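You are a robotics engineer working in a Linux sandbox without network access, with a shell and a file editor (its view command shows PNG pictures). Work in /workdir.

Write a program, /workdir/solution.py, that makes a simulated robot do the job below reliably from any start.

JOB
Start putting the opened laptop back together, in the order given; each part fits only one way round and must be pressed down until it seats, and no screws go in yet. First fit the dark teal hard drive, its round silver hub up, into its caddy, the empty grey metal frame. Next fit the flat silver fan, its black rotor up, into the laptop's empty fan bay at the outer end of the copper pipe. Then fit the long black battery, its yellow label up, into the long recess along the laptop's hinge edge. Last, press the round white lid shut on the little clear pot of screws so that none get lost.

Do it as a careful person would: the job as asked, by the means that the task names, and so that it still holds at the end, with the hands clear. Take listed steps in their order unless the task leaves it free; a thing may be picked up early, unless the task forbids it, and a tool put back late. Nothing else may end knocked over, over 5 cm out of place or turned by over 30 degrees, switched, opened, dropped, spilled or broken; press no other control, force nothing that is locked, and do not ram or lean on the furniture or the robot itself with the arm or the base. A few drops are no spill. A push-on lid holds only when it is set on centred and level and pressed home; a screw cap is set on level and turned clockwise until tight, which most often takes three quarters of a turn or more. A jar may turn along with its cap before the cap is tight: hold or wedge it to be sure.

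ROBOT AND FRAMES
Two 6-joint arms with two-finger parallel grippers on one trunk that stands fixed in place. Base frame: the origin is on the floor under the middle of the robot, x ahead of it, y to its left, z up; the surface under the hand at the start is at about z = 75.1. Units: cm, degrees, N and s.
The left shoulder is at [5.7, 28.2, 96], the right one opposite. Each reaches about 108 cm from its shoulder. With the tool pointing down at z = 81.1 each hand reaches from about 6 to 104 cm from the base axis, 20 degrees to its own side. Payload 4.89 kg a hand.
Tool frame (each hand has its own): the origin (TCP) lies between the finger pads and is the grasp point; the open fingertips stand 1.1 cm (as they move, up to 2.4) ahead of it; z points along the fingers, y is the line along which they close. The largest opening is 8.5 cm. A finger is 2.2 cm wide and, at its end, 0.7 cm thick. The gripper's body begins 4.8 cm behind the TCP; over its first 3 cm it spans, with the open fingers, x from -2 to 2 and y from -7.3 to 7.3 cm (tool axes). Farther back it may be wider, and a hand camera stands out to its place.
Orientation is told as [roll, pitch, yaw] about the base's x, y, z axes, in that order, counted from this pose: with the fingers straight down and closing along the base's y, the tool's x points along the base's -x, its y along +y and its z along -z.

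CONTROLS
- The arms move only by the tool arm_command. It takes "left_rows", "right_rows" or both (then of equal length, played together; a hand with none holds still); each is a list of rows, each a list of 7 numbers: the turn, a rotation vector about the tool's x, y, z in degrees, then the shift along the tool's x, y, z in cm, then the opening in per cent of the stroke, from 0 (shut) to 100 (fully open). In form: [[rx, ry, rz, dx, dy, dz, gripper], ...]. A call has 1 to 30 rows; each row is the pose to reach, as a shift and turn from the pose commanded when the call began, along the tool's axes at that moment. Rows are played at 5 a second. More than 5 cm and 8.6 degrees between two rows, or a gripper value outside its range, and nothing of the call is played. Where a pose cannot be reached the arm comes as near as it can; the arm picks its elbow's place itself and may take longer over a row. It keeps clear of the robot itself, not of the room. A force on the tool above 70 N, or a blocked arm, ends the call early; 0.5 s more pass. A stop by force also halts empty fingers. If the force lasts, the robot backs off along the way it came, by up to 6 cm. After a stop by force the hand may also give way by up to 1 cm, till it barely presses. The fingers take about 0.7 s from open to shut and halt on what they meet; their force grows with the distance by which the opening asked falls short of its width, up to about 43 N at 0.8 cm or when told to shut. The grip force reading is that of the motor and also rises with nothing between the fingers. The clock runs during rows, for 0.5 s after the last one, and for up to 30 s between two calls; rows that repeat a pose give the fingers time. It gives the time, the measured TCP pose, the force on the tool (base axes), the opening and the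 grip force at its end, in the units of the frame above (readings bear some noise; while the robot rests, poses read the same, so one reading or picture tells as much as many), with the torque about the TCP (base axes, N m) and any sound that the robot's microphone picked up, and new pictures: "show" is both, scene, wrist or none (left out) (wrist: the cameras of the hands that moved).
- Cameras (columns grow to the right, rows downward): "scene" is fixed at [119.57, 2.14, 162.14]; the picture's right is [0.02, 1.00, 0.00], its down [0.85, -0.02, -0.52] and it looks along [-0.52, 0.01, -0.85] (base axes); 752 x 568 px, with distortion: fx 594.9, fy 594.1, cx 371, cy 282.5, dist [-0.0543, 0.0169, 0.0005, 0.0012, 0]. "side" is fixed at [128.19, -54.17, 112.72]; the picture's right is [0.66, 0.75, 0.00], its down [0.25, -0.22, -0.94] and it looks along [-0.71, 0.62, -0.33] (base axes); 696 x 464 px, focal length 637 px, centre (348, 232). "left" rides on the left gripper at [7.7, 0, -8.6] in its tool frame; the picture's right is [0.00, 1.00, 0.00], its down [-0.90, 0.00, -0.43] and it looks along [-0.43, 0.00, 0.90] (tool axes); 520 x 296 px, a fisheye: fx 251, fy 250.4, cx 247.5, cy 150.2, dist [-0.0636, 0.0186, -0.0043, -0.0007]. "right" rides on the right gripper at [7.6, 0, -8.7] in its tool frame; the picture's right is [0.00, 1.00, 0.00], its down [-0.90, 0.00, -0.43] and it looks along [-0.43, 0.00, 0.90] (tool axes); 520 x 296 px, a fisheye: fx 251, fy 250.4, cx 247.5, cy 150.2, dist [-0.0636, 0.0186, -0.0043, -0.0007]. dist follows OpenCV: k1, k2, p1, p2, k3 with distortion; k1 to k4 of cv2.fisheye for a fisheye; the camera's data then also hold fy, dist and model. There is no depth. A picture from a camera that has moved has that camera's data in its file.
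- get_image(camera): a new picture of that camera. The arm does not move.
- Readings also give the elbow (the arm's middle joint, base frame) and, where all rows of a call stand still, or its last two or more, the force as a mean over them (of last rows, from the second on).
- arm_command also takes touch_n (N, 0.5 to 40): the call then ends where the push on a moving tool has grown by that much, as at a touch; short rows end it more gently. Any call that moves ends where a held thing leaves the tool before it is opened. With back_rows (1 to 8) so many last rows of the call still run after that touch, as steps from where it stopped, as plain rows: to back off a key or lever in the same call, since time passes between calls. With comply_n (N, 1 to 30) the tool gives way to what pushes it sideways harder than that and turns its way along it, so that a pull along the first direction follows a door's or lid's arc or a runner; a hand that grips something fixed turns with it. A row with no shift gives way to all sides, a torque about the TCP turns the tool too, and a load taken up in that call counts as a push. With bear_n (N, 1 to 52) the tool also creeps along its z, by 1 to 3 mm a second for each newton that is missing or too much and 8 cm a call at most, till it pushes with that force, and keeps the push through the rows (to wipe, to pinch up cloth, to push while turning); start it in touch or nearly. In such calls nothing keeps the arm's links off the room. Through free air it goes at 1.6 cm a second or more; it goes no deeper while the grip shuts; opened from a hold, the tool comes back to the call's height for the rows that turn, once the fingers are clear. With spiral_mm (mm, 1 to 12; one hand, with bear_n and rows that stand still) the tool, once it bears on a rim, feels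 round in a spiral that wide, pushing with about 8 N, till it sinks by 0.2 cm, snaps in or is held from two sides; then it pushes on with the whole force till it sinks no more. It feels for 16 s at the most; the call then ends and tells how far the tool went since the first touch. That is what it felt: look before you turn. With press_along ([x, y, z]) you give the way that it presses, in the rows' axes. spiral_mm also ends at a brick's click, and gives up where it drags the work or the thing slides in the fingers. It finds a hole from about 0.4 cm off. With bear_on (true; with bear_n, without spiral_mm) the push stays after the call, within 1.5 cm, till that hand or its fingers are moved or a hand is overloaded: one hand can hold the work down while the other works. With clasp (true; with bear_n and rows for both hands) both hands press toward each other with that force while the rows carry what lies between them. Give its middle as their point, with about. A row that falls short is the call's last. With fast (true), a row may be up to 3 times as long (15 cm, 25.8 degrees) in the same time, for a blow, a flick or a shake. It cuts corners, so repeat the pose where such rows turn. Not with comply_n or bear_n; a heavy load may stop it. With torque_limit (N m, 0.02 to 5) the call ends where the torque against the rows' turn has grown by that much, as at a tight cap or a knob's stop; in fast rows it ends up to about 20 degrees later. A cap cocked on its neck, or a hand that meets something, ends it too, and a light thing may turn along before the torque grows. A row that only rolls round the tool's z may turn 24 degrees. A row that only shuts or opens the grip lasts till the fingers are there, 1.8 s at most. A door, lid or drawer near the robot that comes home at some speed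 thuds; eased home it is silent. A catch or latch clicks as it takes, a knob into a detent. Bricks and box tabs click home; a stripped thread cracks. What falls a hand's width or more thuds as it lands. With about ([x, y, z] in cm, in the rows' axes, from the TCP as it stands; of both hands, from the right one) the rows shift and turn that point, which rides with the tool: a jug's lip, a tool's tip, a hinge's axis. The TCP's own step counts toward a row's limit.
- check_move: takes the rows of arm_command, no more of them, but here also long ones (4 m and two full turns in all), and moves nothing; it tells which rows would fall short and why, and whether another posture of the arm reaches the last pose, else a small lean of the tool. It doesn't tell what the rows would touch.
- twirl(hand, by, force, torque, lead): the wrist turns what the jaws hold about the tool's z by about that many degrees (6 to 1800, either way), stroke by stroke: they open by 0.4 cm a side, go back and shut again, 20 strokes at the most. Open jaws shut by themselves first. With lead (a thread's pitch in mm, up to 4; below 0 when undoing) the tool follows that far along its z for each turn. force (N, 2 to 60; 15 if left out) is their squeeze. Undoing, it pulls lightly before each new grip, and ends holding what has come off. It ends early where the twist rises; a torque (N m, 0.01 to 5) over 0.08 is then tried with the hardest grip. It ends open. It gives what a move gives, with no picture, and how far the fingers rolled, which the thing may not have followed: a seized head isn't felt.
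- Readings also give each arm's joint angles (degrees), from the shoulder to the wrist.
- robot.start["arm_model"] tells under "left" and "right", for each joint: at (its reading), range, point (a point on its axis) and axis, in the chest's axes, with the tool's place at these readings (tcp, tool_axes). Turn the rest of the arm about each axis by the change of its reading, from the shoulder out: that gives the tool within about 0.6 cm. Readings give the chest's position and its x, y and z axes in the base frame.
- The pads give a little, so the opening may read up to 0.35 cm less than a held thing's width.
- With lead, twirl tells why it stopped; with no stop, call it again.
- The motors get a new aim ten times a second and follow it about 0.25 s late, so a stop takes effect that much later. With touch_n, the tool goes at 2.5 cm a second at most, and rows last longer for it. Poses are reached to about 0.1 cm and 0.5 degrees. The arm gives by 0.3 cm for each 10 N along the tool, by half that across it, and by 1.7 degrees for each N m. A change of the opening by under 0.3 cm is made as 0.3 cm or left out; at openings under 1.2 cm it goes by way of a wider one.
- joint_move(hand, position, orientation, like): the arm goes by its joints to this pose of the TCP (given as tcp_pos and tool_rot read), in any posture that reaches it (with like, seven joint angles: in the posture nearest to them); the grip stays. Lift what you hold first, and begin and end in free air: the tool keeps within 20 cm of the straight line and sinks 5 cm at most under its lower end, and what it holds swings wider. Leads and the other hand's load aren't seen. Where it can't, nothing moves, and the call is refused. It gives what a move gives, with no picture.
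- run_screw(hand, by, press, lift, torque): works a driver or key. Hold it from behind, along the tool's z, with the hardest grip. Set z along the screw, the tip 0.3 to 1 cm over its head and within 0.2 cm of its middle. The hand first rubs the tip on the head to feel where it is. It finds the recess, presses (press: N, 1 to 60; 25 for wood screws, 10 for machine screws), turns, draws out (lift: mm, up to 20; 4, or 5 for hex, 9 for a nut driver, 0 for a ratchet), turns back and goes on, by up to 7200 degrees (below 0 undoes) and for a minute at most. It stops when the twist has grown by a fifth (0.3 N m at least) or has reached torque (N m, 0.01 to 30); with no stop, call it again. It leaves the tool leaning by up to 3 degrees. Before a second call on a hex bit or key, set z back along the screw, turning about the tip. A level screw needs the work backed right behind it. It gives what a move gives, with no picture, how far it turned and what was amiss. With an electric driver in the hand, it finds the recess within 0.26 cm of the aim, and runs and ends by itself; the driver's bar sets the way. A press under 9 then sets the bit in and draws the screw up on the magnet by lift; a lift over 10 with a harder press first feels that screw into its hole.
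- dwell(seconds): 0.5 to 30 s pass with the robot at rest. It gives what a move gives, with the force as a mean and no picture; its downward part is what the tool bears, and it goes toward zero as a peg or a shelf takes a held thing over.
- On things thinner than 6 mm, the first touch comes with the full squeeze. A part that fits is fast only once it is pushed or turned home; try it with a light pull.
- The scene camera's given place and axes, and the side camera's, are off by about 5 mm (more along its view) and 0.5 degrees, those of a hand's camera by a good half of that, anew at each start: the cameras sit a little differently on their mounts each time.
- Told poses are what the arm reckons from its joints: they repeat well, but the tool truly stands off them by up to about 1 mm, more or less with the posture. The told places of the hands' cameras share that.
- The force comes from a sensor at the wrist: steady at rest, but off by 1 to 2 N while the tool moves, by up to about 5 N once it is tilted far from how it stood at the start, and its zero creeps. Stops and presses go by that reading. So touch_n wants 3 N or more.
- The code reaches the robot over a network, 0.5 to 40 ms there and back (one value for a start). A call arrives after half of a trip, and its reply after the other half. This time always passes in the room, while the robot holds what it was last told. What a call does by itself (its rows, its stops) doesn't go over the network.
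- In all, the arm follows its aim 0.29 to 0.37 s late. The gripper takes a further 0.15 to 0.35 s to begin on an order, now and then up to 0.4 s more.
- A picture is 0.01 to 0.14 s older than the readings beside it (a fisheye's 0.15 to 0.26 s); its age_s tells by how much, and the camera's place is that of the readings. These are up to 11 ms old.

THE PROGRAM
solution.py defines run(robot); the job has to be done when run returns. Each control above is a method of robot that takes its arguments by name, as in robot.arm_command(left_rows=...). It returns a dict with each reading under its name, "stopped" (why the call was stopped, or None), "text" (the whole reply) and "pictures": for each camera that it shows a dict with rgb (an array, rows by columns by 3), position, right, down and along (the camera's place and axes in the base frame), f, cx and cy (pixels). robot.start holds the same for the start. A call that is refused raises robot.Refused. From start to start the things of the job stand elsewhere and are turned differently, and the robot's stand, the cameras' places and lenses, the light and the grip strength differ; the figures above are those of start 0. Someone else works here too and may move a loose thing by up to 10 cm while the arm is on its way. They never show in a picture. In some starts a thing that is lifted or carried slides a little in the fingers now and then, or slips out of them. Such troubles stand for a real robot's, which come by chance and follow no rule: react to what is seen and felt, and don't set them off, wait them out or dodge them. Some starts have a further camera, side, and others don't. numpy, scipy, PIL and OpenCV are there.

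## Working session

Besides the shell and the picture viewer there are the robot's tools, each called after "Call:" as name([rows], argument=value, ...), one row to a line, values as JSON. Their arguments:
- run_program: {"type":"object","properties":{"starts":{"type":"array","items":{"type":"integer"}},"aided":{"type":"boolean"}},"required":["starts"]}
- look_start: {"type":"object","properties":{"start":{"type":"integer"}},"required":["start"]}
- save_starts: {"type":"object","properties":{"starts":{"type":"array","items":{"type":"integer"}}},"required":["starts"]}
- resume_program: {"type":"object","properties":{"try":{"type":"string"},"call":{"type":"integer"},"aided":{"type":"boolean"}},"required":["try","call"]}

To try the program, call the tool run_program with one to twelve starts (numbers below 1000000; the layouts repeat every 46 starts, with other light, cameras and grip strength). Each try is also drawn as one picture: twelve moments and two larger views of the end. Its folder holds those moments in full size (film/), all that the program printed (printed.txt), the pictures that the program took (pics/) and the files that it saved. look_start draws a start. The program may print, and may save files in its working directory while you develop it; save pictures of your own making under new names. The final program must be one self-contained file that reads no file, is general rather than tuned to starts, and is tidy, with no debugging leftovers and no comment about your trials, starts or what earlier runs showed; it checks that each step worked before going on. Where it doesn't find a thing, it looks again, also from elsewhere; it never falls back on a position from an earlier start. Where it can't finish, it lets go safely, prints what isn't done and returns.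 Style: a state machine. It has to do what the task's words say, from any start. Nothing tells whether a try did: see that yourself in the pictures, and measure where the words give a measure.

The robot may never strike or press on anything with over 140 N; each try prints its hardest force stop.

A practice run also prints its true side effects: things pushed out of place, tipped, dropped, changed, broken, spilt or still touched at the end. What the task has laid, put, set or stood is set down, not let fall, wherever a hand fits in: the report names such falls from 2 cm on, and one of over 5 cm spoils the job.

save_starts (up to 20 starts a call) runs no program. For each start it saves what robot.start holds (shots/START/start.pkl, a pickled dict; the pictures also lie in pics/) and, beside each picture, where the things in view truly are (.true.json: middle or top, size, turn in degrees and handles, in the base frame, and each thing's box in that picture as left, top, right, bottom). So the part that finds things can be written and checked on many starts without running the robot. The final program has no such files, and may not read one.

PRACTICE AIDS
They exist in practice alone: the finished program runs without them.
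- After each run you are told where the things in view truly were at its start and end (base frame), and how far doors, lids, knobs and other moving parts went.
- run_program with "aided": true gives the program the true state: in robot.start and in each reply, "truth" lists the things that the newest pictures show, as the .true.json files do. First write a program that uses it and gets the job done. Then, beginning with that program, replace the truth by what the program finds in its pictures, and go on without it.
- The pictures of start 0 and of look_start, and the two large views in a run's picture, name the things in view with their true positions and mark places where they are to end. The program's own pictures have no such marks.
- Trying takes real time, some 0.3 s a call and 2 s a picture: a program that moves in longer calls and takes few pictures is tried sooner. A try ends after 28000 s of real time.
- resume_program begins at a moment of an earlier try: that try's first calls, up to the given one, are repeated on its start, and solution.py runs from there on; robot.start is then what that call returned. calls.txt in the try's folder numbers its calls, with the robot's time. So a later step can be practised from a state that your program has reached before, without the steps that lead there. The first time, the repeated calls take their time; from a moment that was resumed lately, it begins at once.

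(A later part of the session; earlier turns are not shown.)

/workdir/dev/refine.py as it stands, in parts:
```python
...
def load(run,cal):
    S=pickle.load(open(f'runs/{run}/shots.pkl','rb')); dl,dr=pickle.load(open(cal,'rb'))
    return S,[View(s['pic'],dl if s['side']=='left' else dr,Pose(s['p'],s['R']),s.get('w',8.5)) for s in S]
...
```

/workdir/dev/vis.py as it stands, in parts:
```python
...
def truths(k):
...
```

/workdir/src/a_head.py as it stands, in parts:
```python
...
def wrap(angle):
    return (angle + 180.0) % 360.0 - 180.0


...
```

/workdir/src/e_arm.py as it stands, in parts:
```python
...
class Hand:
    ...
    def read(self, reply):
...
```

```bash
cd /workdir && cat mk.sh dev/dbg.py dev/xlib.py dev/x1.py dev/vis.py dev/show.py; ls runs dev src
```

```text
#!/bin/bash
# usage: mk.sh exp-file   (experiment build)
cat src/a_head.py src/b_draw.py src/c_models.py src/d_see.py src/e_arm.py dev/dbg.py dev/xlib.py $1 > solution.py; python -m py_compile solution.py


# ---- debugging hooks
import pickle, time
LOG=[]; TRUE={}
_read=Hand.read
def _r(self,reply):
    _read(self,reply); self.reply=reply
    for t in reply.get('truth',[]) or []: TRUE[t['name']]=t
    known=('stops so far','left_','right_','chest','time','left joints','right joints')
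    extra=[l[:160] for l in reply.get('text','').split('\n') if l.startswith('heard')]
    if extra: print('      >>',reply['time'],*extra)
Hand.read=_r
def st(h,tag=''):
    r=h.reply; known=('stops so far','left_','right_','chest','time','left joints','right joints')
    extra=[l[:200] for l in r['text'].split('\n') if not l.startswith(known) and 'by as much as was asked' not in l]
    print('%-8s t%.0f'%(tag,r['time']),h.pose.p,np.round(h.pose.p-h.aim.p,2),r[h.side+'_tool_rot'],'F',h.force,'M',r[h.side+'_moment'],'w',h.opening,h.squeeze,*extra)
_look=Hand.look
def _l(self):
    rb=self.robot
    class W:
        def get_image(s,**k):
            r=rb.get_image(**k); s.truth=r.get('truth')
            for t in r.get('truth',[]) or []: TRUE[t['name']]=t
            return r
    self.robot=w=W(); v=_look(self); self.robot=rb; v.number=len(LOG)
    LOG.append(dict(pic=v.data,mount=self.mount,pose=(self.pose.p,self.pose.R),w=self.opening,side=self.side,truth=w.truth,fits=[],time=self.reply['time']))
    return v
Hand.look=_l
_fit=fit_drawing
def fit_drawing(d,g,views,*a,**k):
    s=_fit(d,g,views,*a,**k)
    for v in views:
        if hasattr(v,'number'): LOG[v.number]['fits'].append((d.name,s.pose.p,s.pose.R,s.fit,s.shown,[(x.name,p.p,p.R) for x,p in v.screens],g.p,g.R))
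    return s
def dump(): pickle.dump(LOG,open('log.pkl','wb'))
def P(p): return '(%.2f %.2f %.2f | %.2f t%.1f)'%(*p.p,p.yaw,p.tilt)
def SS(s): return '%s fit %.2f shown %.2f'%(P(s.pose),s.fit,s.shown)
def tt(*names):
    for n in names:
        if n in TRUE: t=TRUE.pop(n); print('      truth',n,t['centre'],t.get('yaw'),t.get('tilt'),t.get('foot_top_z'))

def vp(spot,yaw,h=14.,back=4.):
    hp=hand_pose([0,0,0],yaw); cam=np.array([spot[0],spot[1],TABLE_Z+h])-along(yaw)*back
    return hp.moved(cam-hp.R@CAMERA_PLACE)
def fly(H,goal,z=None,**k):
    z=max(H.aim.p[2],goal.p[2]) if z is None else z
    return H.move(H.aim.at_height(z),goal.at_height(z),goal,**k)
def scene(robot):
    v=View(robot.get_image(camera='scene')['pictures']['scene']); W={}
    for d in (DRIVE,CADDY,FAN,BATTERY,POT,LID,LAPTOP):
        F=search(d,v,[(35,105),(-35,35)],TABLE_Z)
        if F: W[d]=F[0][1]; print(d.name,round(F[0][0],2),P(F[0][1]))
    return W
def near(d,v,g,r=4):
    F=search(d,v,[(g.p[0]-r,g.p[0]+r),(g.p[1]-r,g.p[1]+r)],g.p[2],1)
    return fit_drawing(d,F[0][1] if F else g,[v])
def calib(H,W):
    V=[]
    for x,y,a in ((4,0,-85),(8,2,0),(4,3,85)):
        fly(H,vp(W[LAPTOP]([x,y,0]),a,17,4),rest=4); V.append(H.look())
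    s=near(LAPTOP,V[0],W[LAPTOP]); print('first',SS(s))
    s=fit_drawing(LAPTOP,s.pose,V,reaches=(14,8,5,3,2,2),mount=np.zeros(6)); print('calib',SS(s),np.round(s.mount,3))
    H.mount=s.mount; W[LAPTOP]=s.pose
def see(H,W,d,yaw,h=13,back=4.5,spot=(0,0,0)):
    fly(H,vp(W[d](spot),yaw,h,back),rest=4); s=near(d,H.look(),W[d]); print('see',d.name,SS(s)); W[d]=s.pose; return s
def pick(H,W,d,g,w,h,extra=1.1):
    "g: grasp in thing frame (z ignored), h tip height"
    G=(W[d]@g).at_height(W[d].p[2]+tip_reach(w+extra)); H.order=w+extra
    fly(H,G.raised(2.5),rest=4); s=fit_drawing(d,W[d],[H.look()]); print('pre',SS(s)); W[d]=s.pose
    G=(W[d]@g).at_height(W[d].p[2]+tip_reach(H.opening))
    H.move(G.raised(.5),step=1,rest=1); t=H.feel_down(1.); st(H,'table'); print('   table err',round(H.pose.p[2]-G.p[2],2),t)
    z=H.pose.p[2]-tip_reach(H.opening)+tip_reach(w)+h
    H.settle(G.at_height(z),within=.08); H.open_to(w-1,7); st(H,'shut')
    s=fit_drawing(d,W[d],[H.look()]); held=H.pose.inverse()@s.pose; print('held0',P(held),round(s.fit,2))
    H.move(H.aim.raised(3.4),step=1,rest=3); st(H,'lifted')
    s=fit_drawing(d,H.pose@held,[H.look()],play=LOOSE); held=H.pose.inverse()@s.pose; print('held1',P(held),round(s.fit,2))
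    return held
def align(H,W,d,held,holder,seat,above,n=2):
    goal=(W[holder]@seat).raised(above)@held.inverse()
    goal=goal.levelled()
    print('   fly',fly(H,goal,step=3,rest=3)); st(H,'hover')
    for k in range(n+1):
        v=H.look(); s=fit_drawing(d,H.pose@held,[v],play=(2,2,.03,2,2,20)); held=H.pose.inverse()@s.pose
        v.screens=[(d,s.pose)]; t=fit_drawing(holder,W[holder],[v],reaches=(6,3,2)); W[holder]=t.pose
        rel=t.pose.inverse()@s.pose; print('align rel',P(rel),'held',P(held),round(s.fit,2),'holder',SS(t))
        if k==n or (apart(rel,seat)<.03 and abs(wrap(rel.yaw-seat.yaw))<.2): break
        goal=((W[holder]@seat).raised(above)@held.levelled().inverse()).levelled(); H.aim=H.pose; H.move(goal,rest=4)
    return held
def rel(H,W,d,holder,guess,tag=''):
    H.move(H.aim,rest=2); v=H.look()
    s=fit_drawing(d,W[holder]@guess,[v],play=LOOSE); v.screens=[(d,s.pose)]; t=fit_drawing(holder,W[holder],[v],reaches=(8,4,2)); W[holder]=t.pose; W[d]=s.pose
    print('REL',tag,P(t.pose.inverse()@s.pose),round(s.fit,2),'holder',SS(t)); return t.pose.inverse()@s.pose
def press(H,p,yaw,w,fs=(10,25,40)):
    H.order=w; G=hand_pose(p,yaw).raised(tip_reach(w)); fly(H,G.raised(.8),z=max(H.aim.p[2],G.p[2]+1.5),rest=4)
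    H.feel_down(1.6); st(H,'ptouch'); z0=H.pose.p[2]; A=H.aim
    for f in fs:
        H.move(A.raised(-f*.03),step=.1,rest=2); st(H,'push%d'%f)
    H.move(A.raised(2),step=.5,rest=2); st(H,'off')

def run(robot):
  try:
    L=Hand(robot,'left');R=Hand(robot,'right')
    R.move(R.rest); L.move(L.rest); W=scene(robot); calib(L,W)
    see(L,W,CADDY,W[CADDY].yaw,back=6); see(L,W,DRIVE,0)
    seat=Pose.flat(-.35,.015,.06)
    held=pick(L,W,DRIVE,Pose.flat(0,0),7,.25)
    held=align(L,W,DRIVE,held,CADDY,seat,1.2)
    L.feel_down(1.4); st(L,'touch'); rel(L,W,DRIVE,CADDY,W[CADDY].inverse()@L.pose@held,'touch'); tt('hard drive','drive caddy')
    L.open_to(7.7); st(L,'open'); L.move(L.aim.raised(2),step=1); r=rel(L,W,DRIVE,CADDY,seat,'free'); tt('hard drive','drive caddy')
    press(L,W[DRIVE]([0,0,.7]),W[DRIVE].yaw,3.5); rel(L,W,DRIVE,CADDY,seat,'pressed'); tt('hard drive','drive caddy')
    L.order=8.5; fly(L,L.aim.raised(3))
    see(L,W,FAN,-90); seat=Pose.flat(11.3,5.4,1.05,180)
    held=pick(L,W,FAN,Pose.flat(-.8,.55),7.24,.2)
    held=align(L,W,FAN,held,LAPTOP,seat,1.3)
    L.feel_down(1.6); st(L,'touch'); rel(L,W,FAN,LAPTOP,W[LAPTOP].inverse()@L.pose@held,'touch'); tt('laptop fan','fan rotor')
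    L.open_to(7.8); st(L,'open'); L.move(L.aim.raised(2.5),step=1); r=rel(L,W,FAN,LAPTOP,seat,'free'); tt('laptop fan','fan rotor')
    press(L,W[FAN]([0,.3,.7]),W[FAN].yaw,4.4); rel(L,W,FAN,LAPTOP,seat,'pressed'); tt('laptop fan','fan rotor')
    L.order=8.5; fly(L,L.aim.raised(3))
    see(L,W,BATTERY,90); seat=Pose.flat(-.2,10.55,1.05,0)
    held=pick(L,W,BATTERY,Pose.flat(0,0),3.28,.2)
    held=align(L,W,BATTERY,held,LAPTOP,seat,1.3)
    L.feel_down(1.6); st(L,'touch'); rel(L,W,BATTERY,LAPTOP,W[LAPTOP].inverse()@L.pose@held,'touch'); tt('laptop battery')
    L.open_to(4.1); st(L,'open'); L.move(L.aim.raised(2.5),step=1); r=rel(L,W,BATTERY,LAPTOP,seat,'free'); tt('laptop battery')
    press(L,W[BATTERY]([0,-.3,1.]),W[BATTERY].yaw,0); rel(L,W,BATTERY,LAPTOP,seat,'pressed'); tt('laptop battery')
    L.move(L.aim.raised(8),L.rest)
  finally: dump()
import sys,pickle,json,time,glob; sys.path.insert(0,'/workdir/dev')
for f in ('a_head','b_draw','c_models','d_see'): exec(open(f'/workdir/src/{f}.py').read())
import viz
def truths(k):
    T={}
    for f in glob.glob(f'/workdir/shots/{k}/pics/*.true.json'):
        for t in json.load(open(f))['things']: T[t['name']]=t
    P={}
    def add(d,n,dy=0):
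        if n in T: P[d.name]=Pose.flat(*T[n]['centre'][:2],75.1,T[n].get('yaw',0)+dy)
    add(DRIVE,'hard drive');add(CADDY,'drive caddy');add(BATTERY,'laptop battery',180);add(POT,'screw pot');add(LID,'screw pot lid');add(LAPTOP,'opened laptop',180)
    if 'fan rotor' in T: P['fan']=Pose.flat(*T['fan rotor']['centre'][:2],75.1,T.get('laptop fan',{}).get('yaw',-90))
    elif 'hard drive' in P: P['fan']=Pose.flat(*(P['hard drive'].p+[12,-2,0]),-90)
    return P
def overlay(view,d,pose,f=2,col=(255,0,255),im=None):
    if im is None: im=np.ascontiguousarray(viz.up(viz.gam(view.rgb),f))
    P=pose(d.points); px=view.project(P); sh=view.shows(P)
    for (u,v),s in zip(px,sh):
        u,v=int(round((u+.5)*f-.5)),int(round((v+.5)*f-.5))
        if 0<=u<im.shape[1] and 0<=v<im.shape[0]: im[v,u]=col if s else (0,128,255)
    return im
exec(open('/workdir/dev/vis.py').read())
D={d.name:d for d in (DRIVE,CADDY,FAN,BATTERY,POT,LID,LAPTOP)}
def getlog(run): return pickle.load(open(glob.glob(f'/workdir/runs/{run}*/log.pkl')[0],'rb'))
def mkview(e):
    if isinstance(e['pic']['rgb'],bytes): e['pic']=dict(e['pic'],rgb=cv2.imdecode(np.frombuffer(e['pic']['rgb'],np.uint8),1))
    if e['pose'] is None: return View(e['pic'])
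    return View(e['pic'],e['mount'],Pose(*e['pose'])@Pose([0,0,0],FLIP),e['w'])
if __name__=='__main__':
    L=getlog(sys.argv[1]); f=float(sys.argv[3]) if len(sys.argv)>3 else 1.5; ims=[]
    if sys.argv[2]=='list':
        for i,e in enumerate(L): print(i,e['side'],e['time'],[(x[0],round(x[3],2)) for x in e['fits']])
        sys.exit()
    for i in eval('['+sys.argv[2]+']'):
        e=L[i]; v=mkview(e); im=np.ascontiguousarray(viz.up(viz.gam(v.rgb),f))
        if len(sys.argv)<=4:
          for n,p,R,fit,shown,scr,*_ in {x[0]:x for x in e['fits']}.values():
            v.screens=[(D[a],Pose(b,c)) for a,b,c in scr]; overlay(v,D[n],Pose(p,R),f,(255,0,255) if n not in ('caddy','laptop','pot') else (0,255,0),im)
        ims.append(viz.lab(im,'%d t%.0f '%(i,e['time'])+' '.join('%s %.2f'%(x[0][:4],x[3]) for x in e['fits'][-3:])))
    viz.save('/workdir/tmp/a.png',viz.sheet(ims,max(1,int(1600/ims[0].shape[1]))))
dev:
base.py
calib.py
dbg.py
exp4.py
exp5.py
explore1.py
explore2.py
explore3.py
models0.py
refine.py
show.py
t_search.py
vis.py
viz.py
x1.py
x2.py
xlib.py

runs:
004_start3
005_start3
006_start3
007_start8
008_start8
009_start8
010_start32
011_start32
012_start32
013_start32
014_start32

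src:
a_head.py
b_draw.py
c_models.py
d_see.py
e_arm.py
```

View /workdir/start0/pics/000_scene.png

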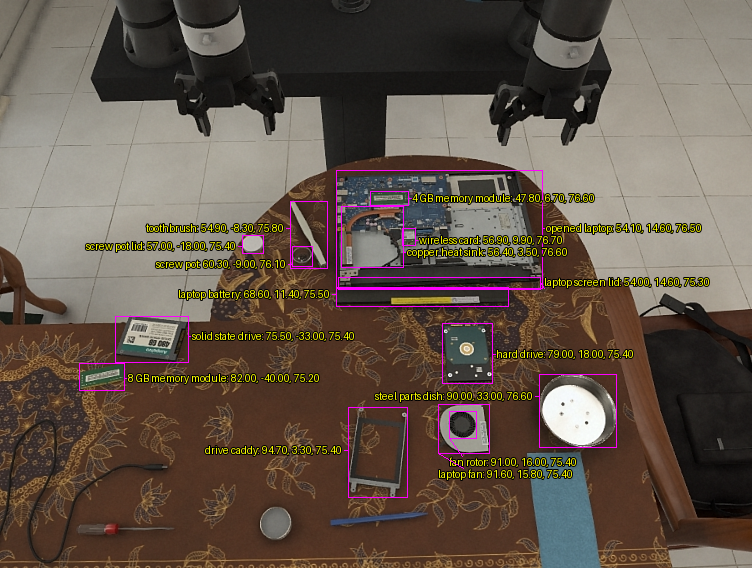

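```bash
cd /workdir && cat runs/011_start32/printed.txt | cut -c1-220 | head -150; cat dev/viz.py; cat shots/0/pics/000_scene.true.json | head -c 3000
```

```text
hard drive 0.62 (73.50 18.25 75.10 | 0.00 t0.0)
caddy 0.73 (84.41 0.34 75.10 | 75.00 t0.0)
fan 0.84 (85.55 16.15 75.10 | -90.00 t0.0)
battery 0.72 (63.35 11.90 75.10 | 90.00 t0.0)
pot 0.94 (54.74 -8.56 75.10 | 0.00 t0.0)
lid 1.0 (51.34 -17.56 75.10 | 0.00 t0.0)
laptop 0.66 (44.52 13.52 75.10 | 90.00 t0.0)
first (44.58 13.38 75.10 | 90.98 t0.0) fit 0.39 shown 0.37
calib (44.67 13.33 75.10 | 91.14 t0.0) fit 0.91 shown 0.69 [-0.061 -0.004 -0.456 -0.254  0.03  -0.125]
see caddy (84.91 -0.15 75.10 | 73.22 t0.0) fit 0.68 shown 1.00
see hard drive (74.04 17.96 75.10 | -0.01 t0.0) fit 0.74 shown 1.00
pre (74.04 17.94 75.10 | -0.09 t0.0) fit 0.65 shown 1.00
table    t49 [74.01 17.98 76.35] [0. 0. 0.] [0.0, 0.2, -0.1] F [0.  0.1 1.3] M [-0.03, 0.02, 0.02] w 8.12 0.6
   table err 0.04 True
shut     t55 [73.99 17.98 76.98] [-0.05  0.04 -0.02] [0.0, 0.1, -0.1] F [-0.5  0.4  1.6] M [-0.1, 0.19, -0.05] w 6.97 44.5
held0 (0.06 -0.00 -1.88 | 0.06 t0.1) 0.57
lifted   t57 [74.   17.98 80.38] [-0.04  0.04 -0.02] [0.0, 0.2, -0.1] F [-0.2  0.5 -0.8] M [-0.06, -0.03, 0.0] w 6.97 44.0
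held1 (0.08 0.00 -1.94 | 0.04 t0.2) 0.59
   fly None
hover    t62 [84.77 -0.5  78.29] [-0.    0.06 -0.01] [0.0, 0.2, 73.3] F [-0.4  0.4 -0.8] M [-0.04, -0.06, 0.0] w 6.97 44.3
align rel (-0.34 0.03 1.25 | 0.44 t0.3) held (0.09 -0.03 -1.94 | 0.18 t0.5) 0.75 holder (84.95 -0.11 75.10 | 73.03 t0.0) fit 0.57 shown 0.06
align rel (-0.35 0.01 1.20 | -0.21 t0.7) held (0.09 -0.00 -1.94 | 0.16 t0.3) 0.72 holder (84.92 -0.08 75.10 | 73.17 t0.0) fit 0.58 shown 0.07
align rel (-0.35 0.03 1.27 | -0.14 t0.3) held (0.07 -0.00 -1.94 | 0.17 t0.4) 0.73 holder (84.93 -0.11 75.10 | 73.11 t0.0) fit 0.65 shown 0.06
touch    t68 [84.85 -0.52 77.76] [0. 0. 0.] [0.0, 0.2, 72.8] F [-0.2  0.1  0.4] M [-0.07, -0.01, -0.02] w 6.97 44.1
REL touch (-0.36 0.02 0.66 | -0.15 t0.5) 0.75 holder (84.93 -0.09 75.10 | 73.13 t0.0) fit 0.65 shown 0.06
      truth hard drive [84.8, -0.5, 76.2] 73.0 0 [75.8, 76.5]
      truth drive caddy [84.8, -0.1, 75.4] 73.0 0 [75.1, 75.8]
open     t71 [84.75 -0.54 77.74] [-0.1  -0.02 -0.02] [0.0, 0.2, 72.8] F [ 0.   0.  -0.1] M [0.04, -0.02, 0.02] w 7.68 0.0
REL free (-0.49 0.05 0.05 | -0.28 t0.1) 0.66 holder (84.96 -0.08 75.10 | 73.15 t0.0) fit 0.60 shown 0.64
      truth hard drive [84.7, -0.5, 75.5] 73.0 0 [75.1, 75.8]
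      truth drive caddy [84.9, -0.1, 75.4] 73.0 0 [75.1, 75.8]
      >> 80.8 heard: snap
ptouch   t81 [84.74 -0.55 78.2 ] [0. 0. 0.] [0.0, 0.2, 72.8] F [-0.7  0.2  0.9] M [0.0, -0.03, 0.02] w 3.47 0.0 heard: snap
push10   t82 [84.75 -0.55 78.2 ] [0.01 0.   0.3 ] [-0.2, 0.0, 73.1] F [0.3 0.3 5.6] M [0.0, 0.11, 0.06] w 3.47 0.0
push25   t84 [84.76 -0.56 78.19] [ 0.02 -0.01  0.74] [-0.1, 0.0, 73.1] F [-2.   1.1 12.6] M [0.06, 0.11, 0.03] w 3.52 1.6
push40   t86 [84.76 -0.56 78.18] [ 0.02 -0.01  1.18] [-0.2, 0.0, 73.1] F [-1.7  1.7 20.6] M [0.1, 0.28, 0.01] w 3.56 2.2
off      t89 [84.69 -0.54 80.19] [-0.05  0.01 -0.01] [-0.1, 0.0, 73.2] F [ 0.   0.2 -0.7] M [-0.03, 0.0, -0.01] w 3.47 0.1
REL pressed (-0.59 0.06 0.08 | 0.08 t0.5) 0.64 holder (85.00 -0.03 75.10 | 72.89 t0.0) fit 0.55 shown 0.26
      truth hard drive [84.7, -0.5, 75.5] 73.0 0 [75.2, 75.9]
      truth drive caddy [84.9, -0.1, 75.4] 73.0 0 [75.1, 75.8]
see fan (86.02 15.93 75.10 | -90.22 t0.0) fit 0.99 shown 1.00
pre (86.05 15.94 75.10 | -90.18 t0.0) fit 0.99 shown 1.00
table    t109 [86.5  16.81 76.34] [0. 0. 0.] [0.0, 0.0, -89.7] F [-0.1  0.6  3.1] M [-0.06, -0.01, 0.03] w 8.17 1.6
   table err 0.17 True
shut     t114 [86.56 16.73 76.88] [-0.04 -0.01  0.01] [0.0, 0.0, -90.2] F [-0.2  0.2  0.6] M [-0.01, 0.01, 0.03] w 7.25 46.1
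held0 (0.80 -0.53 -1.78 | -0.10 t0.0) 0.93
lifted   t117 [86.59 16.74 80.2 ] [-0.01  0.   -0.07] [0.0, 0.0, -90.2] F [-0.4  0.8 -1. ] M [-0.09, -0.05, 0.0] w 7.25 45.6
held1 (0.81 -0.56 -1.79 | 0.00 t0.4) 0.96
   fly None
hover    t123 [39.6  25.44 79.07] [ 0.    0.11 -0.18] [0.2, 0.3, -89.2] F [-0.1  0.7  0.1] M [-0.09, -0.04, 0.01] w 7.25 45.0
align rel (11.46 5.38 2.17 | 179.68 t0.3) held (0.79 -0.57 -1.80 | -0.03 t0.4) 0.86 holder (44.64 13.30 75.10 | 91.10 t0.0) fit 0.88 shown 0.30
align rel (11.36 5.37 2.38 | -179.86 t0.6) held (0.77 -0.55 -1.80 | -0.04 t0.4) 0.9 holder (44.64 13.30 75.10 | 91.12 t0.0) fit 0.85 shown 0.34
align rel (11.25 5.41 2.33 | -179.87 t0.2) held (0.80 -0.51 -1.79 | 0.04 t0.5) 0.91 holder (44.70 13.33 75.10 | 91.21 t0.0) fit 0.91 shown 0.34
touch    t130 [39.59 25.25 78.  ] [0. 0. 0.] [-0.2, 0.3, -88.7] F [0.2 0.4 1.1] M [-0.07, -0.03, 0.0] w 7.25 46.1
REL touch (11.23 5.42 1.11 | -179.96 t0.2) 0.95 holder (44.66 13.33 75.10 | 91.26 t0.0) fit 0.87 shown 0.31
      truth laptop fan [39.5, 24.3, 76.6] -89.0 0 [76.2, 76.9]
      truth fan rotor [39.0, 24.5, 76.6] None None None
open     t133 [39.55 25.25 77.99] [-0.04  0.   -0.01] [-0.3, 0.3, -88.7] F [-0.2  0.2  0.7] M [-0.01, -0.01, 0.01] w 7.8 0.1
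REL free (11.24 5.46 1.02 | -179.94 t0.3) 0.88 holder (44.66 13.33 75.10 | 91.18 t0.0) fit 0.89 shown 0.41
      truth laptop fan [39.5, 24.4, 76.5] -89.0 0 [76.1, 76.8]
      truth fan rotor [38.9, 24.5, 76.5] None None None
ptouch   t142 [39.26 24.51 79.05] [0. 0. 0.] [0.2, -0.2, -88.7] F [0.4 0.1 0.5] M [0.0, 0.03, 0.03] w 4.39 0.5
push10   t144 [39.25 24.5  79.04] [-0.01 -0.01  0.29] [0.1, -0.2, -88.7] F [0.6 0.4 8.7] M [0.01, 0.13, 0.01] w 4.44 1.3
push25   t146 [39.26 24.5  79.02] [ 0.   -0.01  0.72] [0.1, -0.2, -88.7] F [-1.9  1.4 20.5] M [-0.02, 0.25, 0.03] w 4.49 3.5
push40   t148 [39.4  24.48 79.04] [ 0.14 -0.03  1.19] [-0.4, -0.2, -88.7] F [-2.3  2.6 34.2] M [-0.08, 0.45, 0.0] w 4.28 6.9
off      t150 [39.21 24.48 81.04] [-0.05 -0.03 -0.01] [0.1, -0.2, -88.7] F [ 0.   0.3 -1. ] M [-0.03, 0.0, 0.02] w 4.44 0.0
REL pressed (11.25 5.52 1.05 | -179.50 t0.3) 0.86 holder (44.68 13.33 75.10 | 91.27 t0.0) fit 0.94 shown 0.42
      truth laptop fan [39.4, 24.4, 76.5] -88.0 0 [76.1, 76.8]
      truth fan rotor [38.9, 24.5, 76.5] None None None
see battery (63.74 11.37 75.10 | 89.95 t0.0) fit 1.00 shown 1.00
pre (63.73 11.36 75.10 | 89.91 t0.0) fit 1.00 shown 0.60
table    t171 [63.62 11.25 77.31] [0. 0. 0.] [0.2, 0.0, 89.6] F [-0.7  0.5  0.8] M [-0.08, -0.05, 0.04] w 4.39 0.0
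   table err 0.07 True
shut     t175 [63.72 11.39 77.64] [-0.01  0.03 -0.01] [-0.2, 0.0, 90.1] F [0.1 0.4 0. ] M [-0.02, 0.06, 0.01] w 3.31 48.6
held0 (-0.02 -0.03 -2.54 | -0.34 t0.2) 1.0
lifted   t177 [63.72 11.37 81.05] [-0.01  0.01 -0.  ] [-0.2, 0.0, 90.1] F [ 0.   0.6 -2.2] M [-0.07, 0.0, 0.01] w 3.29 46.7
held1 (0.02 -0.03 -2.54 | -0.19 t0.5) 1.0
   fly None
hover    t182 [34.08 12.8  79.97] [-0.01 -0.08 -0.02] [0.0, -0.3, 91.6] F [ 0.1 -0.1 -1.6] M [0.03, -0.01, 0.01] w 3.29 46.5
align rel (-0.32 10.56 2.33 | 0.28 t0.5) held (0.02 -0.05 -2.54 | -0.26 t0.3) 1.0 holder (44.68 13.34 75.10 | 91.06 t0.0) fit 0.96 shown 0.08
align rel (-0.25 10.59 2.38 | -0.08 t0.4) held (0.03 -0.03 -2.54 | -0.25 t0.2) 1.0 holder (44.70 13.34 75.10 | 90.93 t0.0) fit 0.95 shown 0.08
align rel (-0.16 10.47 2.32 | -0.05 t0.3) held (0.00 -0.01 -2.54 | -0.22 t0.2) 1.0 holder (44.67 13.33 75.10 | 90.92 t0.0) fit 0.98 shown 0.08
touch    t189 [34.1  13.   78.75] [0. 0. 0.] [0.0, 0.2, 91.1] F [ 0.3  1.1 -2.6] M [-0.14, 0.03, 0.02] w 3.29 46.7
REL touch (-0.17 10.56 1.15 | -0.01 t0.5) 1.0 holder (44.72 13.32 75.10 | 90.86 t0.0) fit 0.84 shown 0.07
      truth laptop battery [34.1, 13.0, 76.7] -89.0 1 [76.1, 77.2]
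open     t192 [34.14 13.   78.86] [0.04 0.   0.11] [-0.2, 0.2, 91.1] F [-0.5  1.7  3. ] M [-0.14, -0.01, 0.04] w 4.12 0.1
REL free (-0.08 10.55 1.09 | 0.20 t1.2) 1.0 holder (44.69 13.32 75.10 | 91.07 t0.0) fit 0.94 shown 0.12
      truth laptop battery [34.0, 13.0, 76.6] -89.0 0 [76.1, 77.1]
ptouch   t202 [34.47 12.96 79.53] [0. 0. 0.] [0.0, -0.2, 91.6] F [0.  0.2 0.6] M [-0.02, -0.01, 0.01] w 0.0 31.8
push10   t203 [34.47 12.96 79.52] [0.   0.   0.29] [-0.1, -0.1, 91.6] F [-1.4  1.6  9. ] M [-0.03, 0.07, 0.02] w 0.0 42.2
push25   t205 [34.47 12.96 79.51] [0.   0.   0.73] [-0.1, -0.1, 91.6] F [-4.5  3.4 20.7] M [-0.04, 0.03, 0.0] w 0.0 42.0
push40   t207 [34.48 12.95 79.51] [ 0.01 -0.01  1.18] [-0.2, -0.1, 91.6] F [-6.9  5.  35. ] M [0.03, 0.17, 0.02] w 0.0 42.1
off      t210 [34.5  13.01 81.48] [ 0.03  0.05 -0.05] [-0.1, -0.2, 91.6] F [-0.1  0.6 -0.6] M [-0.05, -0.01, 0.0] w 0.0 32.0
REL pressed (-0.11 10.52 1.08 | 0.07 t0.5) 1.0 holder (44.65 13.31 75.10 | 91.13 t0.0) fit 0.92 shown 0.19
      truth laptop battery [34.1, 13.0, 76.6] -89.0 0 [76.1, 77.1]
import cv2,numpy as np,pickle
def sheet(ims,cols):
    h=max(i.shape[0] for i in ims);w=max(i.shape[1] for i in ims)
    rows=(len(ims)+cols-1)//cols
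    S=np.zeros((rows*h,cols*w,3),np.uint8)
    for k,i in enumerate(ims):
        if i.ndim==2: i=np.dstack([i]*3)
        S[k//cols*h:k//cols*h+i.shape[0],k%cols*w:k%cols*w+i.shape[1]]=i
    return S
def save(n,rgb): cv2.imwrite(n,np.ascontiguousarray(np.clip(rgb,0,255).astype(np.uint8)[...,::-1]))
def up(im,f): return cv2.resize(im,None,fx=f,fy=f,interpolation=cv2.INTER_CUBIC)
def gam(im,g=0.7): return (255*(np.clip(im,0,255)/255.)**g).astype(np.uint8)
def lab(im,t):
    im=np.ascontiguousarray(im); cv2.putText(im,str(t),(4,16),0,.55,(255,255,0),1,cv2.LINE_AA); return im
def project(pic,P):
    d=np.asarray(P,float)-np.asarray(pic['position'])
    x,y,z=d@np.asarray(pic['right']),d@np.asarray(pic['down']),d@np.asarray(pic['along'])
    k=pic.get('dist')
    if pic.get('model')=='fisheye':
        r=np.hypot(x,y)+1e-9; t=np.arctan2(r,z); t2=t*t
        s=t*(1+t2*(k[0]+t2*(k[1]+t2*(k[2]+t2*k[3]))))/r
        a,b=x*s,y*s
    else:
        a,b=x/z,y/z
        if k is not None:
            r2=a*a+b*b; g=1+r2*(k[0]+r2*(k[1]+r2*k[4]))
            a,b=a*g+2*k[2]*a*b+k[3]*(r2+2*a*a),b*g+k[2]*(r2+2*b*b)+2*k[3]*a*b
    return pic['f']*a+pic['cx'],pic.get('fy',pic['f'])*b+pic['cy']
def ortho(pic,c,yaw,z,ext,res,grid=False):
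    "image right = local +x, image up = local +y"
    xs=np.arange(ext[0],ext[1],res)+res/2; ys=np.arange(ext[3],ext[2],-res)-res/2
    X,Y=np.meshgrid(xs,ys); a=np.radians(yaw)
    P=np.dstack([c[0]+X*np.cos(a)-Y*np.sin(a),c[1]+X*np.sin(a)+Y*np.cos(a),np.full_like(X,z)])
    u,v=project(pic,P)
    im=cv2.remap(pic['rgb'],u.astype(np.float32),v.astype(np.float32),cv2.INTER_CUBIC)
    return im
def ticks(im,ext,res,step=1):
    im=np.ascontiguousarray(im)
    for x in np.arange(np.ceil(ext[0]),ext[1],step):
        u=int(round((x-ext[0])/res)); cv2.line(im,(u,0),(u,6),(0,255,255)); cv2.putText(im,'%d'%x,(u-5,18),0,.35,(0,255,255),1)
        for y in np.arange(np.ceil(ext[2]),ext[3],step):
            v=int(round((ext[3]-y)/res)); im[max(v-1,0):v+1,max(u-1,0):u+1]=(0,255,255)
    for y in np.arange(np.ceil(ext[2]),ext[3],step):
        v=int(round((ext[3]-y)/res)); cv2.line(im,(0,v),(6,v),(0,255,255)); cv2.putText(im,'%d'%y,(8,v+4),0,.35,(0,255,255),1)
    return im
{"time_s": 0.0, "things": [{"name": "drive caddy", "centre": [94.7, 3.3, 75.4], "size": [12.5, 7.3, 0.8], "yaw": -9.0, "tilt": 0, "foot_top_z": [75.1, 75.8], "box": [348, 407, 407, 497]}, {"name": "opened laptop", "centre": [54.1, 14.6, 76.5], "size": [34.9, 24.6, 1.4], "yaw": 91.0, "tilt": 0, "foot_top_z": [75.8, 77.2], "box": [336, 170, 542, 288]}, {"name": "screw pot", "centre": [60.3, -9.0, 76.1], "size": [3.1, 2.9, 2.1], "yaw": -90.0, "tilt": 0, "foot_top_z": [75.1, 77.2], "box": [292, 246, 312, 266]}, {"name": "screw pot lid", "centre": [57.0, -18.0, 75.4], "size": [3.7, 3.7, 0.8], "yaw": -90.0, "tilt": 0, "foot_top_z": [75.1, 75.8], "box": [242, 235, 263, 253]}, {"name": "toothbrush", "centre": [54.9, -8.3, 75.8], "size": [16.2, 1.3, 1.6], "yaw": 23.0, "tilt": 0, "foot_top_z": [75.1, 76.6], "box": [290,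 201, 327, 268]}, {"name": "laptop screen lid", "centre": [54.0, 14.6, 75.3], "handles": [[41.8, 14.3, 75.4]], "moves": "turns", "axis": [0.02, -1.0, 0.0], "pivot": [66.2, 14.9, 75.7], "now": -0.0, "shut_open": [0.0, 130.0], "box": [338, 277, 540, 289]}, {"name": "wireless card", "centre": [56.9, 9.9, 76.7], "size": [2.2, 3.5, 0.2], "yaw": 91.0, "tilt": 0, "foot_top_z": [76.6, 76.8], "box": [402, 228, 415, 245]}, {"name": "copper heat sink", "centre": [56.4, 3.5, 76.6], "size": [11.3, 12.4, 1.0], "yaw": 91.0, "tilt": 0, "foot_top_z": [76.2, 77.1], "box": [341, 206, 403, 267]}, {"name": "laptop battery", "centre": [68.6, 11.4, 75.5], "size": [28.7, 3.4, 1.0], "yaw": -90.0, "tilt": 0, "foot_top_z": [75.1, 76.0], "box": [336, 287, 508, 306]}, {"name": "4 GB memory module", "centre": [47.8, 6.7, 76.6], "size": [6.9, 3.0, 0.2], "yaw": 91.0, "tilt": 0, "foot_top_z": [76.5, 76.8], "box": [370, 191, 408, 205]}, {"name": "hard drive", "centre": [79.0, 18.0, 75.4], "size": [10.0, 7.0, 0.7], "yaw": 0.0, "tilt": 0, "foot_top_z": [75.1, 75.8], "box": [442, 323, 492, 383]}, {"name": "solid state drive", "centre": [75.5, -33.0, 75.4], "size": [10.0, 7.0, 0.7], "yaw": -98.0, "tilt": 0, "foot_top_z": [75.1, 75.8], "box": [115, 316, 188, 362]}, {"name": "steel parts dish", "centre": [90.0, 33.0, 76.6], "size": [11.2, 11.0, 3.2], "yaw": -90.0, "tilt": 0, "foot_top_z": [75.1, 78.2], "box": [539, 374, 616, 447]}, {"name": "fan rotor", "centre": [91.0, 16.0, 75.4], "moves": "turns", "axis": [0.0, 0.0, 1.0], "pivot": [91.0, 16.0, 75.5], "now": 0.0, "shut_open": [0.0, 360.0], "box": [449, 411, 476, 438]}, {"name": "8 GB memory module", "centre": [82.0, -40.0, 75.2], "size": [6.9, 3.0, 0.2], "yaw": -78.0, "tilt": 0, "foot_top_z": [75.1, 75.3], "box": [79, 363, 124, 390]}, {"name": "laptop fan",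 "centre": [91.6, 15.8, 75.4], "size": [7.2, 7.3, 0.7], "yaw": -90.0, "tilt": 0, "foot_top_z": [75.1, 75.8], "box": [438, 404, 489, 453]}]}
```

```bash
cd /workdir && cat > tmp/lay.py <<'E'
exec(open('/workdir/dev/vis.py').read())
for k in range(46):
    T=truths(k)
    print(k,' '.join('%s(%.0f,%.0f,%.0f)'%(n[:3],p.p[0],p.p[1],wrap(p.yaw)) for n,p in T.items()))
E
python tmp/lay.py; python - <<'E'
import pickle
s=pickle.load(open('/workdir/shots/3/start.pkl','rb'))
print(s.keys()); print(s['text'][:1500]); print({k:v for k,v in s['pictures']['left'].items() if k!='rgb'})
E
```

```text
0 har(79,18,0) cad(95,3,-9) bat(69,11,90) pot(60,-9,-90) lid(57,-18,-90) lap(54,15,-89) fan(91,16,-90)
1 har(84,13,0) cad(88,-1,87) bat(74,6,90) pot(65,-14,-90) lid(62,-23,-90) lap(55,8,91) fan(96,11,-90)
2 har(79,23,0) cad(82,10,156) bat(69,16,90) pot(60,-4,-90) lid(57,-13,-90) lap(50,18,91) fan(91,21,-90)
3 har(84,23,0) cad(90,-4,-155) bat(74,16,90) pot(65,-4,-90) lid(62,-13,-90) lap(55,18,91) fan(96,21,-90)
4 har(84,18,0) cad(100,-17,-75) bat(74,11,90) pot(65,-9,-90) lid(62,-18,-90) lap(55,13,91) fan(96,16,-90)
5 har(84,18,0) cad(80,-15,89) bat(74,11,90) pot(65,-9,-90) lid(62,-18,-90) lap(55,13,91) fan(96,16,-90)
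6 har(79,18,0) cad(83,-4,-165) bat(69,11,90) pot(60,-9,-90) lid(57,-18,-90) lap(50,13,91) fan(91,16,-90)
7 har(74,13,0) cad(79,-18,-126) bat(64,6,90) pot(55,-14,-90) lid(52,-23,-90) lap(45,8,91) fan(86,11,-90)
8 har(74,18,0) cad(70,-18,105) bat(64,11,90) pot(55,-9,-90) lid(52,-18,-90) lap(45,13,91) fan(86,16,-90)
9 har(74,18,0) cad(79,-15,-120) bat(64,11,90) pot(55,-9,-90) lid(52,-18,-90) lap(45,13,91) fan(86,16,-90)
10 har(79,13,0) cad(79,-20,22) bat(69,6,90) pot(60,-14,-90) lid(57,-23,-90) lap(50,8,91) fan(91,11,-90)
11 har(74,18,0) cad(91,4,-103) bat(64,11,90) pot(55,-9,-90) lid(52,-18,-90) lap(45,13,91) fan(86,16,-90)
12 har(79,18,0) cad(79,8,168) pot(60,-9,-90) lid(57,-18,-90) lap(50,13,91) fan(91,16,-90)
13 har(84,23,0) cad(77,-6,-7) bat(74,16,90) pot(65,-4,-90) lid(62,-13,-90) lap(55,18,91) fan(96,21,-90)
14 har(79,13,0) cad(90,-20,-136) bat(69,6,90) pot(60,-14,-90) lid(57,-23,-90) lap(50,8,91) fan(91,11,-90)
15 har(84,13,0) cad(89,-2,128) bat(74,6,90) pot(65,-14,-90) lid(62,-23,-90) lap(55,8,91) fan(96,11,-90)
16 har(79,18,0) cad(85,-3,131) bat(69,11,90) pot(60,-9,-90) lid(57,-18,-90) lap(50,13,91) fan(91,16,-90)
17 har(84,18,0) cad(94,-7,57) bat(74,11,90) pot(65,-9,-90) lid(62,-18,-90) lap(55,13,91) fan(96,16,-90)
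18 har(74,18,0) cad(84,-13,9) bat(64,11,90) pot(55,-9,-90) lid(52,-18,-90) lap(45,13,91) fan(86,16,-90)
19 har(74,23,0) cad(79,-1,151) bat(64,16,90) pot(55,-4,-90) lid(52,-13,-90) lap(45,18,91) fan(86,21,-90)
20 har(79,23,0) cad(82,-4,48) bat(69,16,90) pot(60,-4,-90) lid(57,-13,-90) lap(50,18,91) fan(91,21,-90)
21 har(79,23,0) cad(75,-13,-132) bat(69,16,90) pot(60,-4,-90) lid(57,-13,-90) lap(50,18,91) fan(91,21,-90)
22 har(84,18,0) cad(82,-12,167) bat(74,11,90) pot(65,-9,-90) lap(55,13,91) fan(96,16,-90)
23 har(79,18,0) cad(92,-6,121) bat(69,11,90) pot(60,-9,-90) lid(57,-18,-90) lap(50,13,91) fan(91,16,-90)
24 har(79,23,0) cad(84,-12,77) bat(69,16,90) pot(60,-4,-90) lid(57,-13,-90) lap(50,18,91) fan(91,21,-90)
25 har(79,23,0) cad(88,8,162) bat(69,16,90) pot(60,-4,-90) lid(57,-13,-90) lap(50,18,91) fan(91,21,-90)
26 har(79,23,0) cad(83,8,-62) bat(69,16,90) pot(60,-4,-90) lid(57,-13,-90) lap(50,18,91) fan(91,21,-90)
27 har(79,18,0) cad(89,0,159) bat(69,11,90) pot(60,-9,-90) lid(57,-18,-90) lap(50,13,91) fan(91,16,-90)
28 har(79,18,0) cad(80,8,-173) bat(69,11,90) pot(60,-9,-90) lid(57,-18,-90) lap(50,13,91) fan(91,16,-90)
29 har(84,18,0) cad(94,-19,-160) bat(74,11,90) pot(65,-9,-90) lap(55,13,91) fan(96,16,-90)
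30 har(79,23,0) cad(87,-11,-106) bat(69,16,90) pot(60,-4,-90) lid(57,-13,-90) lap(50,18,91) fan(91,21,-90)
31 har(84,13,0) cad(85,-24,-92) bat(74,6,90) pot(65,-14,-90) lid(62,-23,-90) lap(55,8,91) fan(96,11,-90)
32 har(74,18,0) cad(85,-0,73) bat(64,11,90) pot(55,-9,-90) lid(52,-18,-90) lap(45,13,91) fan(86,16,-90)
33 har(79,18,0) cad(84,-16,-123) bat(69,11,90) pot(60,-9,-90) lid(57,-18,-90) lap(50,13,91) fan(91,16,-90)
34 har(79,18,0) cad(86,-6,43) bat(69,11,90) pot(60,-9,-90) lid(57,-18,-90) lap(50,13,91) fan(91,16,-90)
35 har(79,18,0) cad(78,-19,-24) bat(69,11,90) pot(60,-9,-90) lid(57,-18,-90) lap(50,13,91) fan(91,16,-90)
36 har(79,13,0) cad(78,-16,-116) bat(69,6,90) pot(60,-14,-90) lid(57,-23,-90) lap(50,8,91) fan(91,11,-90)
37 har(79,23,0) cad(93,-2,-146) bat(69,16,90) pot(60,-4,-90) lid(57,-13,-90) lap(51,23,86) fan(91,21,-90)
38 har(79,18,0) cad(88,-1,-128) bat(69,11,90) pot(60,-9,-90) lid(57,-18,-90) lap(50,13,91) fan(91,16,-90)
39 har(84,18,0) cad(83,-16,-54) bat(74,11,90) pot(65,-9,-90) lid(62,-18,-90) lap(55,13,91) fan(96,16,-90)
40 har(74,23,0) cad(69,-10,-163) bat(64,16,90) pot(55,-4,-90) lid(52,-13,-90) lap(45,18,91) fan(86,21,-90)
41 har(74,23,0) cad(77,-13,-131) bat(64,16,90) pot(55,-4,-90) lid(52,-13,-90) lap(45,18,91) fan(86,21,-90)
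42 har(79,18,0) cad(94,-15,-43) bat(69,11,90) pot(60,-9,-90) lid(57,-18,-90) lap(50,13,91) fan(91,16,-90)
43 har(84,23,0) cad(92,-2,105) bat(74,16,90) pot(65,-4,-90) lid(62,-13,-90) lap(55,18,91) fan(96,21,-90)
44 har(79,13,0) cad(75,-23,47) bat(69,6,90) pot(60,-14,-90) lid(57,-23,-90) lap(50,8,91) fan(91,11,-90)
45 har(79,23,0) cad(82,7,140) bat(69,16,90) pot(60,-4,-90) lid(57,-13,-90) lap(52,21,-93) fan(91,21,-90)
dict_keys(['stopped', 'text', 'time', 'left_tcp_pos', 'left_tool_rot', 'left_wrist_force', 'left_moment', 'left_grip_width', 'left_grasp_force', 'left_joint angles', 'left_elbow', 'right_tcp_pos', 'right_tool_rot', 'right_wrist_force', 'right_moment', 'right_grip_width', 'right_grasp_force', 'right_joint angles', 'right_elbow', 'chest position', 'chest axes', 'pictures', 'arm_model'])
time: 0.0
left_tcp_pos: [69.87, 39.59, 96.89]
left_tool_rot: [0.0, 0.0, 0.0]
left_wrist_force: [0.0, 0.0, 0.0]
left_moment: [0.0, 0.0, 0.0]
left_grip_width: 8.53
left_grasp_force: 0.0
left_joint angles: [-10.0, 22.1, 0.0, 89.3, 111.4, 90.0, -9.9]
left_elbow: [21.9, 44.07, 135.41]
right_tcp_pos: [68.41, -20.34, 96.46]
right_tool_rot: [0.0, 0.0, 0.0]
right_wrist_force: [0.0, 0.0, 0.0]
right_moment: [0.0, 0.0, 0.0]
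right_grip_width: 8.53
right_grasp_force: 0.0
right_joint angles: [7.4, 25.1, 0.0, 85.6, 110.7, 90.0, 7.5]
right_elbow: [23.79, -39.01, 134.51]
chest position: [-0.01, 0.01, 96.0]
chest axes: [[1.0, -0.0002, 0.0], [0.0002, 1.0, 0.0], [0.0, 0.0, 1.0]]
{'position': array([ 62.24,  39.57, 105.49]), 'right': array([1.e-04, 1.e+00, 3.e-04]), 'down': array([ 9.032e-01, -2.000e-04,  4.292e-01]), 'along': array([ 4.292e-01,  2.000e-04, -9.032e-01]), 'f': 251.0, 'cx': 247.5, 'cy': 150.2, 'fy': 250.4, 'dist': array([-0.0636,  0.0186, -0.0043, -0.0007]), 'model': 'fisheye', 'age_s': 0.218}
```

```bash
cd /workdir && cat dev/x2.py; tail -40 runs/014_start32/printed.txt | cut -c1-200; ls runs/014_start32; head -20 runs/014_start32/calls.txt | cut -c1-200
```

```text
def run(robot):
  try:
    L=Hand(robot,'left'); L.order=6.24; L.mount=np.array([-0.061,-0.004,-0.456,-0.254,0.03,-0.125])
    W={LAPTOP:Pose.flat(44.66,13.33,75.1,91.17),BATTERY:Pose.flat(63.7,11.37,75.1,90)}; held=Pose.flat(.8,-.55,-1.79,0)
    L.move(L.aim,rest=2)
    def G(x,y,a=0): return ((W[LAPTOP]@Pose.flat(x,y,1.05,180+a))@held.inverse()).levelled()
    def where(): return P(W[LAPTOP].inverse()@L.pose@held)
    for k,(x,y,a) in enumerate(((11.15,5.65,0),(11.3,5.7,0),(11.15,5.5,0),(11.15,5.9,0),(11.15,5.35,0),(11.15,6.05,0),(11.15,5.7,2),(11.15,5.7,-2),(11.15,5.7,0))):
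        L.snapped=False
        L.move(L.aim.at_height(G(x,y).p[2]+1.1),step=.3); L.move(G(x,y,a).raised(1.1),step=1,rest=3)
        v=L.look(); s=fit_drawing(FAN,L.pose@held,[v],play=LOOSE); held=L.pose.inverse()@s.pose; v.screens=[(FAN,s.pose)]; W[LAPTOP]=fit_drawing(LAPTOP,W[LAPTOP],[v]).pose
        print('--- try',x,y,a,'held',P(held),'lap',P(W[LAPTOP])); held=held.levelled()
        L.settle(G(x,y,a).raised(1.))
        for z in (.45,.3,.15,.05,-.05,-.15,-.3):
            L.move(G(x,y,a).raised(z),step=.1,rest=1); print('   ',z,where(),L.force)
            if L.snapped: break
        rel(L,W,FAN,LAPTOP,W[LAPTOP].inverse()@L.pose@held,'down')
    L.open_to(7.8); st(L,'open'); L.move(L.aim.raised(2.5),step=1); r=rel(L,W,FAN,LAPTOP,Pose.flat(11.,5.7,1.05,180),'free'); tt('laptop fan','fan rotor')
    L.order=8.5
    for yaw in (-90,0,90):
        fly(L,vp(W[FAN].p,yaw,15,3),rest=2); rel(L,W,FAN,LAPTOP,r,'view')
  finally: dump()
    0.3 (11.21 6.07 1.46 | 179.80 t0.2) [0.6 0.6 1.9]
    0.15 (11.20 6.07 1.37 | 179.80 t0.4) [-0.2  1.3  4.5]
    0.05 (11.19 6.06 1.32 | 179.80 t0.4) [-0.1  0.6  4.6]
    -0.05 (11.19 6.06 1.30 | 179.80 t0.3) [-1.3  1.   9.3]
    -0.15 (11.19 6.06 1.30 | 179.80 t0.3) [-1.2  1.3  9.4]
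    -0.3 (11.19 6.05 1.30 | 179.81 t0.4) [-2.9  1.3 15.2]
REL down (11.18 6.03 1.35 | 179.65 t5.4) 0.87 holder (44.62 13.29 75.10 | 91.10 t0.0) fit 0.79 shown 0.31
--- try 11.15 5.7 2 held (0.82 -0.58 -1.66 | -0.66 t5.3) lap (44.66 13.33 75.10 | 91.20 t0.0)
    0.45 (11.15 5.70 1.52 | -177.96 t0.2) [ 0.6  0.6 -0.4]
    0.3 (11.14 5.71 1.38 | -177.96 t0.2) [ 0.5  0.4 -0.1]
    0.15 (11.15 5.70 1.32 | -177.96 t0.1) [-0.6  0.3  2.9]
    0.05 (11.16 5.71 1.31 | -177.96 t0.2) [-1.1  0.6  5.8]
    -0.05 (11.14 5.72 1.22 | -177.96 t0.2) [-1.5 -0.2  6.7]
      >> 245.1 heard: snap
    -0.15 (11.17 5.78 1.14 | -178.06 t0.1) [-4.1  2.3  6.7]
REL down (11.20 5.77 1.10 | -178.21 t0.5) 0.93 holder (44.69 13.31 75.10 | 91.29 t0.0) fit 0.83 shown 0.31
      >> 248.1 heard: pop
--- try 11.15 5.7 -2 held (1.16 -0.58 -1.81 | -1.11 t0.9) lap (44.66 13.29 75.10 | 91.18 t0.0)
    0.45 (11.11 5.67 1.48 | 178.31 t0.5) [-0.1  0.  -0.5]
    0.3 (11.10 5.68 1.39 | 178.31 t0.5) [-0.1  0.3  0. ]
    0.15 (11.13 5.70 1.26 | 178.31 t0.5) [-0.2  0.8 -0.1]
    0.05 (11.13 5.71 1.16 | 178.31 t0.5) [-0.6  0.9  0. ]
    -0.05 (11.13 5.70 1.09 | 178.31 t0.5) [-0.2  0.3  0.1]
      >> 263.5 heard: snap
    -0.15 (11.17 5.72 1.07 | 178.31 t0.4) [-1.4  2.9  3.1]
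REL down (11.16 5.70 1.07 | 178.51 t0.3) 0.88 holder (44.65 13.27 75.10 | 91.24 t0.0) fit 0.88 shown 0.31
      >> 266.5 heard: pop
--- try 11.15 5.7 0 held (1.17 -0.59 -1.77 | -1.07 t1.0) lap (44.62 13.26 75.10 | 91.20 t0.0)
    0.45 (11.14 5.71 1.49 | 179.72 t0.3) [0.1 0.7 0. ]
    0.3 (11.16 5.75 1.36 | 179.72 t0.3) [0.1 0.6 0.1]
    0.15 (11.17 5.72 1.18 | 179.72 t0.3) [ 0.4  1.2 -0.1]
    0.05 (11.17 5.71 1.07 | 179.72 t0.2) [0.1 0.6 1.6]
      >> 280.5 heard: snap
    -0.05 (11.22 5.78 1.10 | 179.72 t0.1) [-2.9  2.5  4.5]
REL down (11.24 5.78 1.07 | 179.78 t0.2) 0.82 holder (44.62 13.27 75.10 | 91.26 t0.0) fit 0.84 shown 0.31
open     t284 [39.15 25.56 77.97] [-0.08  0.08  0.1 ] [0.0, -0.1, -88.0] F [0.4 0.6 0.2] M [-0.07, 0.06, 0.01] w 7.8 0.1
REL free (11.23 5.78 1.04 | 179.79 t0.2) 0.93 holder (44.63 13.26 75.10 | 91.20 t0.0) fit 0.85 shown 0.38
REL view (11.24 5.79 1.04 | 179.69 t0.6) 0.99 holder (44.65 13.27 75.10 | 91.30 t0.0) fit 0.93 shown 0.56
REL view (11.25 5.78 1.06 | -179.60 t0.5) 0.94 holder (44.68 13.29 75.10 | 91.25 t0.0) fit 0.91 shown 0.61
REL view (11.25 5.77 1.01 | 179.79 t0.8) 0.99 holder (44.66 13.31 75.10 | 91.29 t0.0) fit 0.92 shown 0.49
calls.txt
film
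film.png
log.pkl
pics
printed.txt
solution.py
1 2.5 s arm_command
2 4.5 s arm_command
3 4.5 s get_image
4 14.2 s arm_command
5 17.2 s arm_command
6 19.7 s arm_command
7 19.7 s get_image
8 20.6 s arm_command
9 23.4 s arm_command
10 25.0 s arm_command
11 25.1 s get_image
12 25.9 s arm_command
13 28.7 s arm_command
14 30.4 s arm_command
15 30.4 s get_image
16 31.6 s arm_command
17 34.9 s arm_command
18 36.5 s arm_command
19 36.5 s get_image
20 37.6 s arm_command
```

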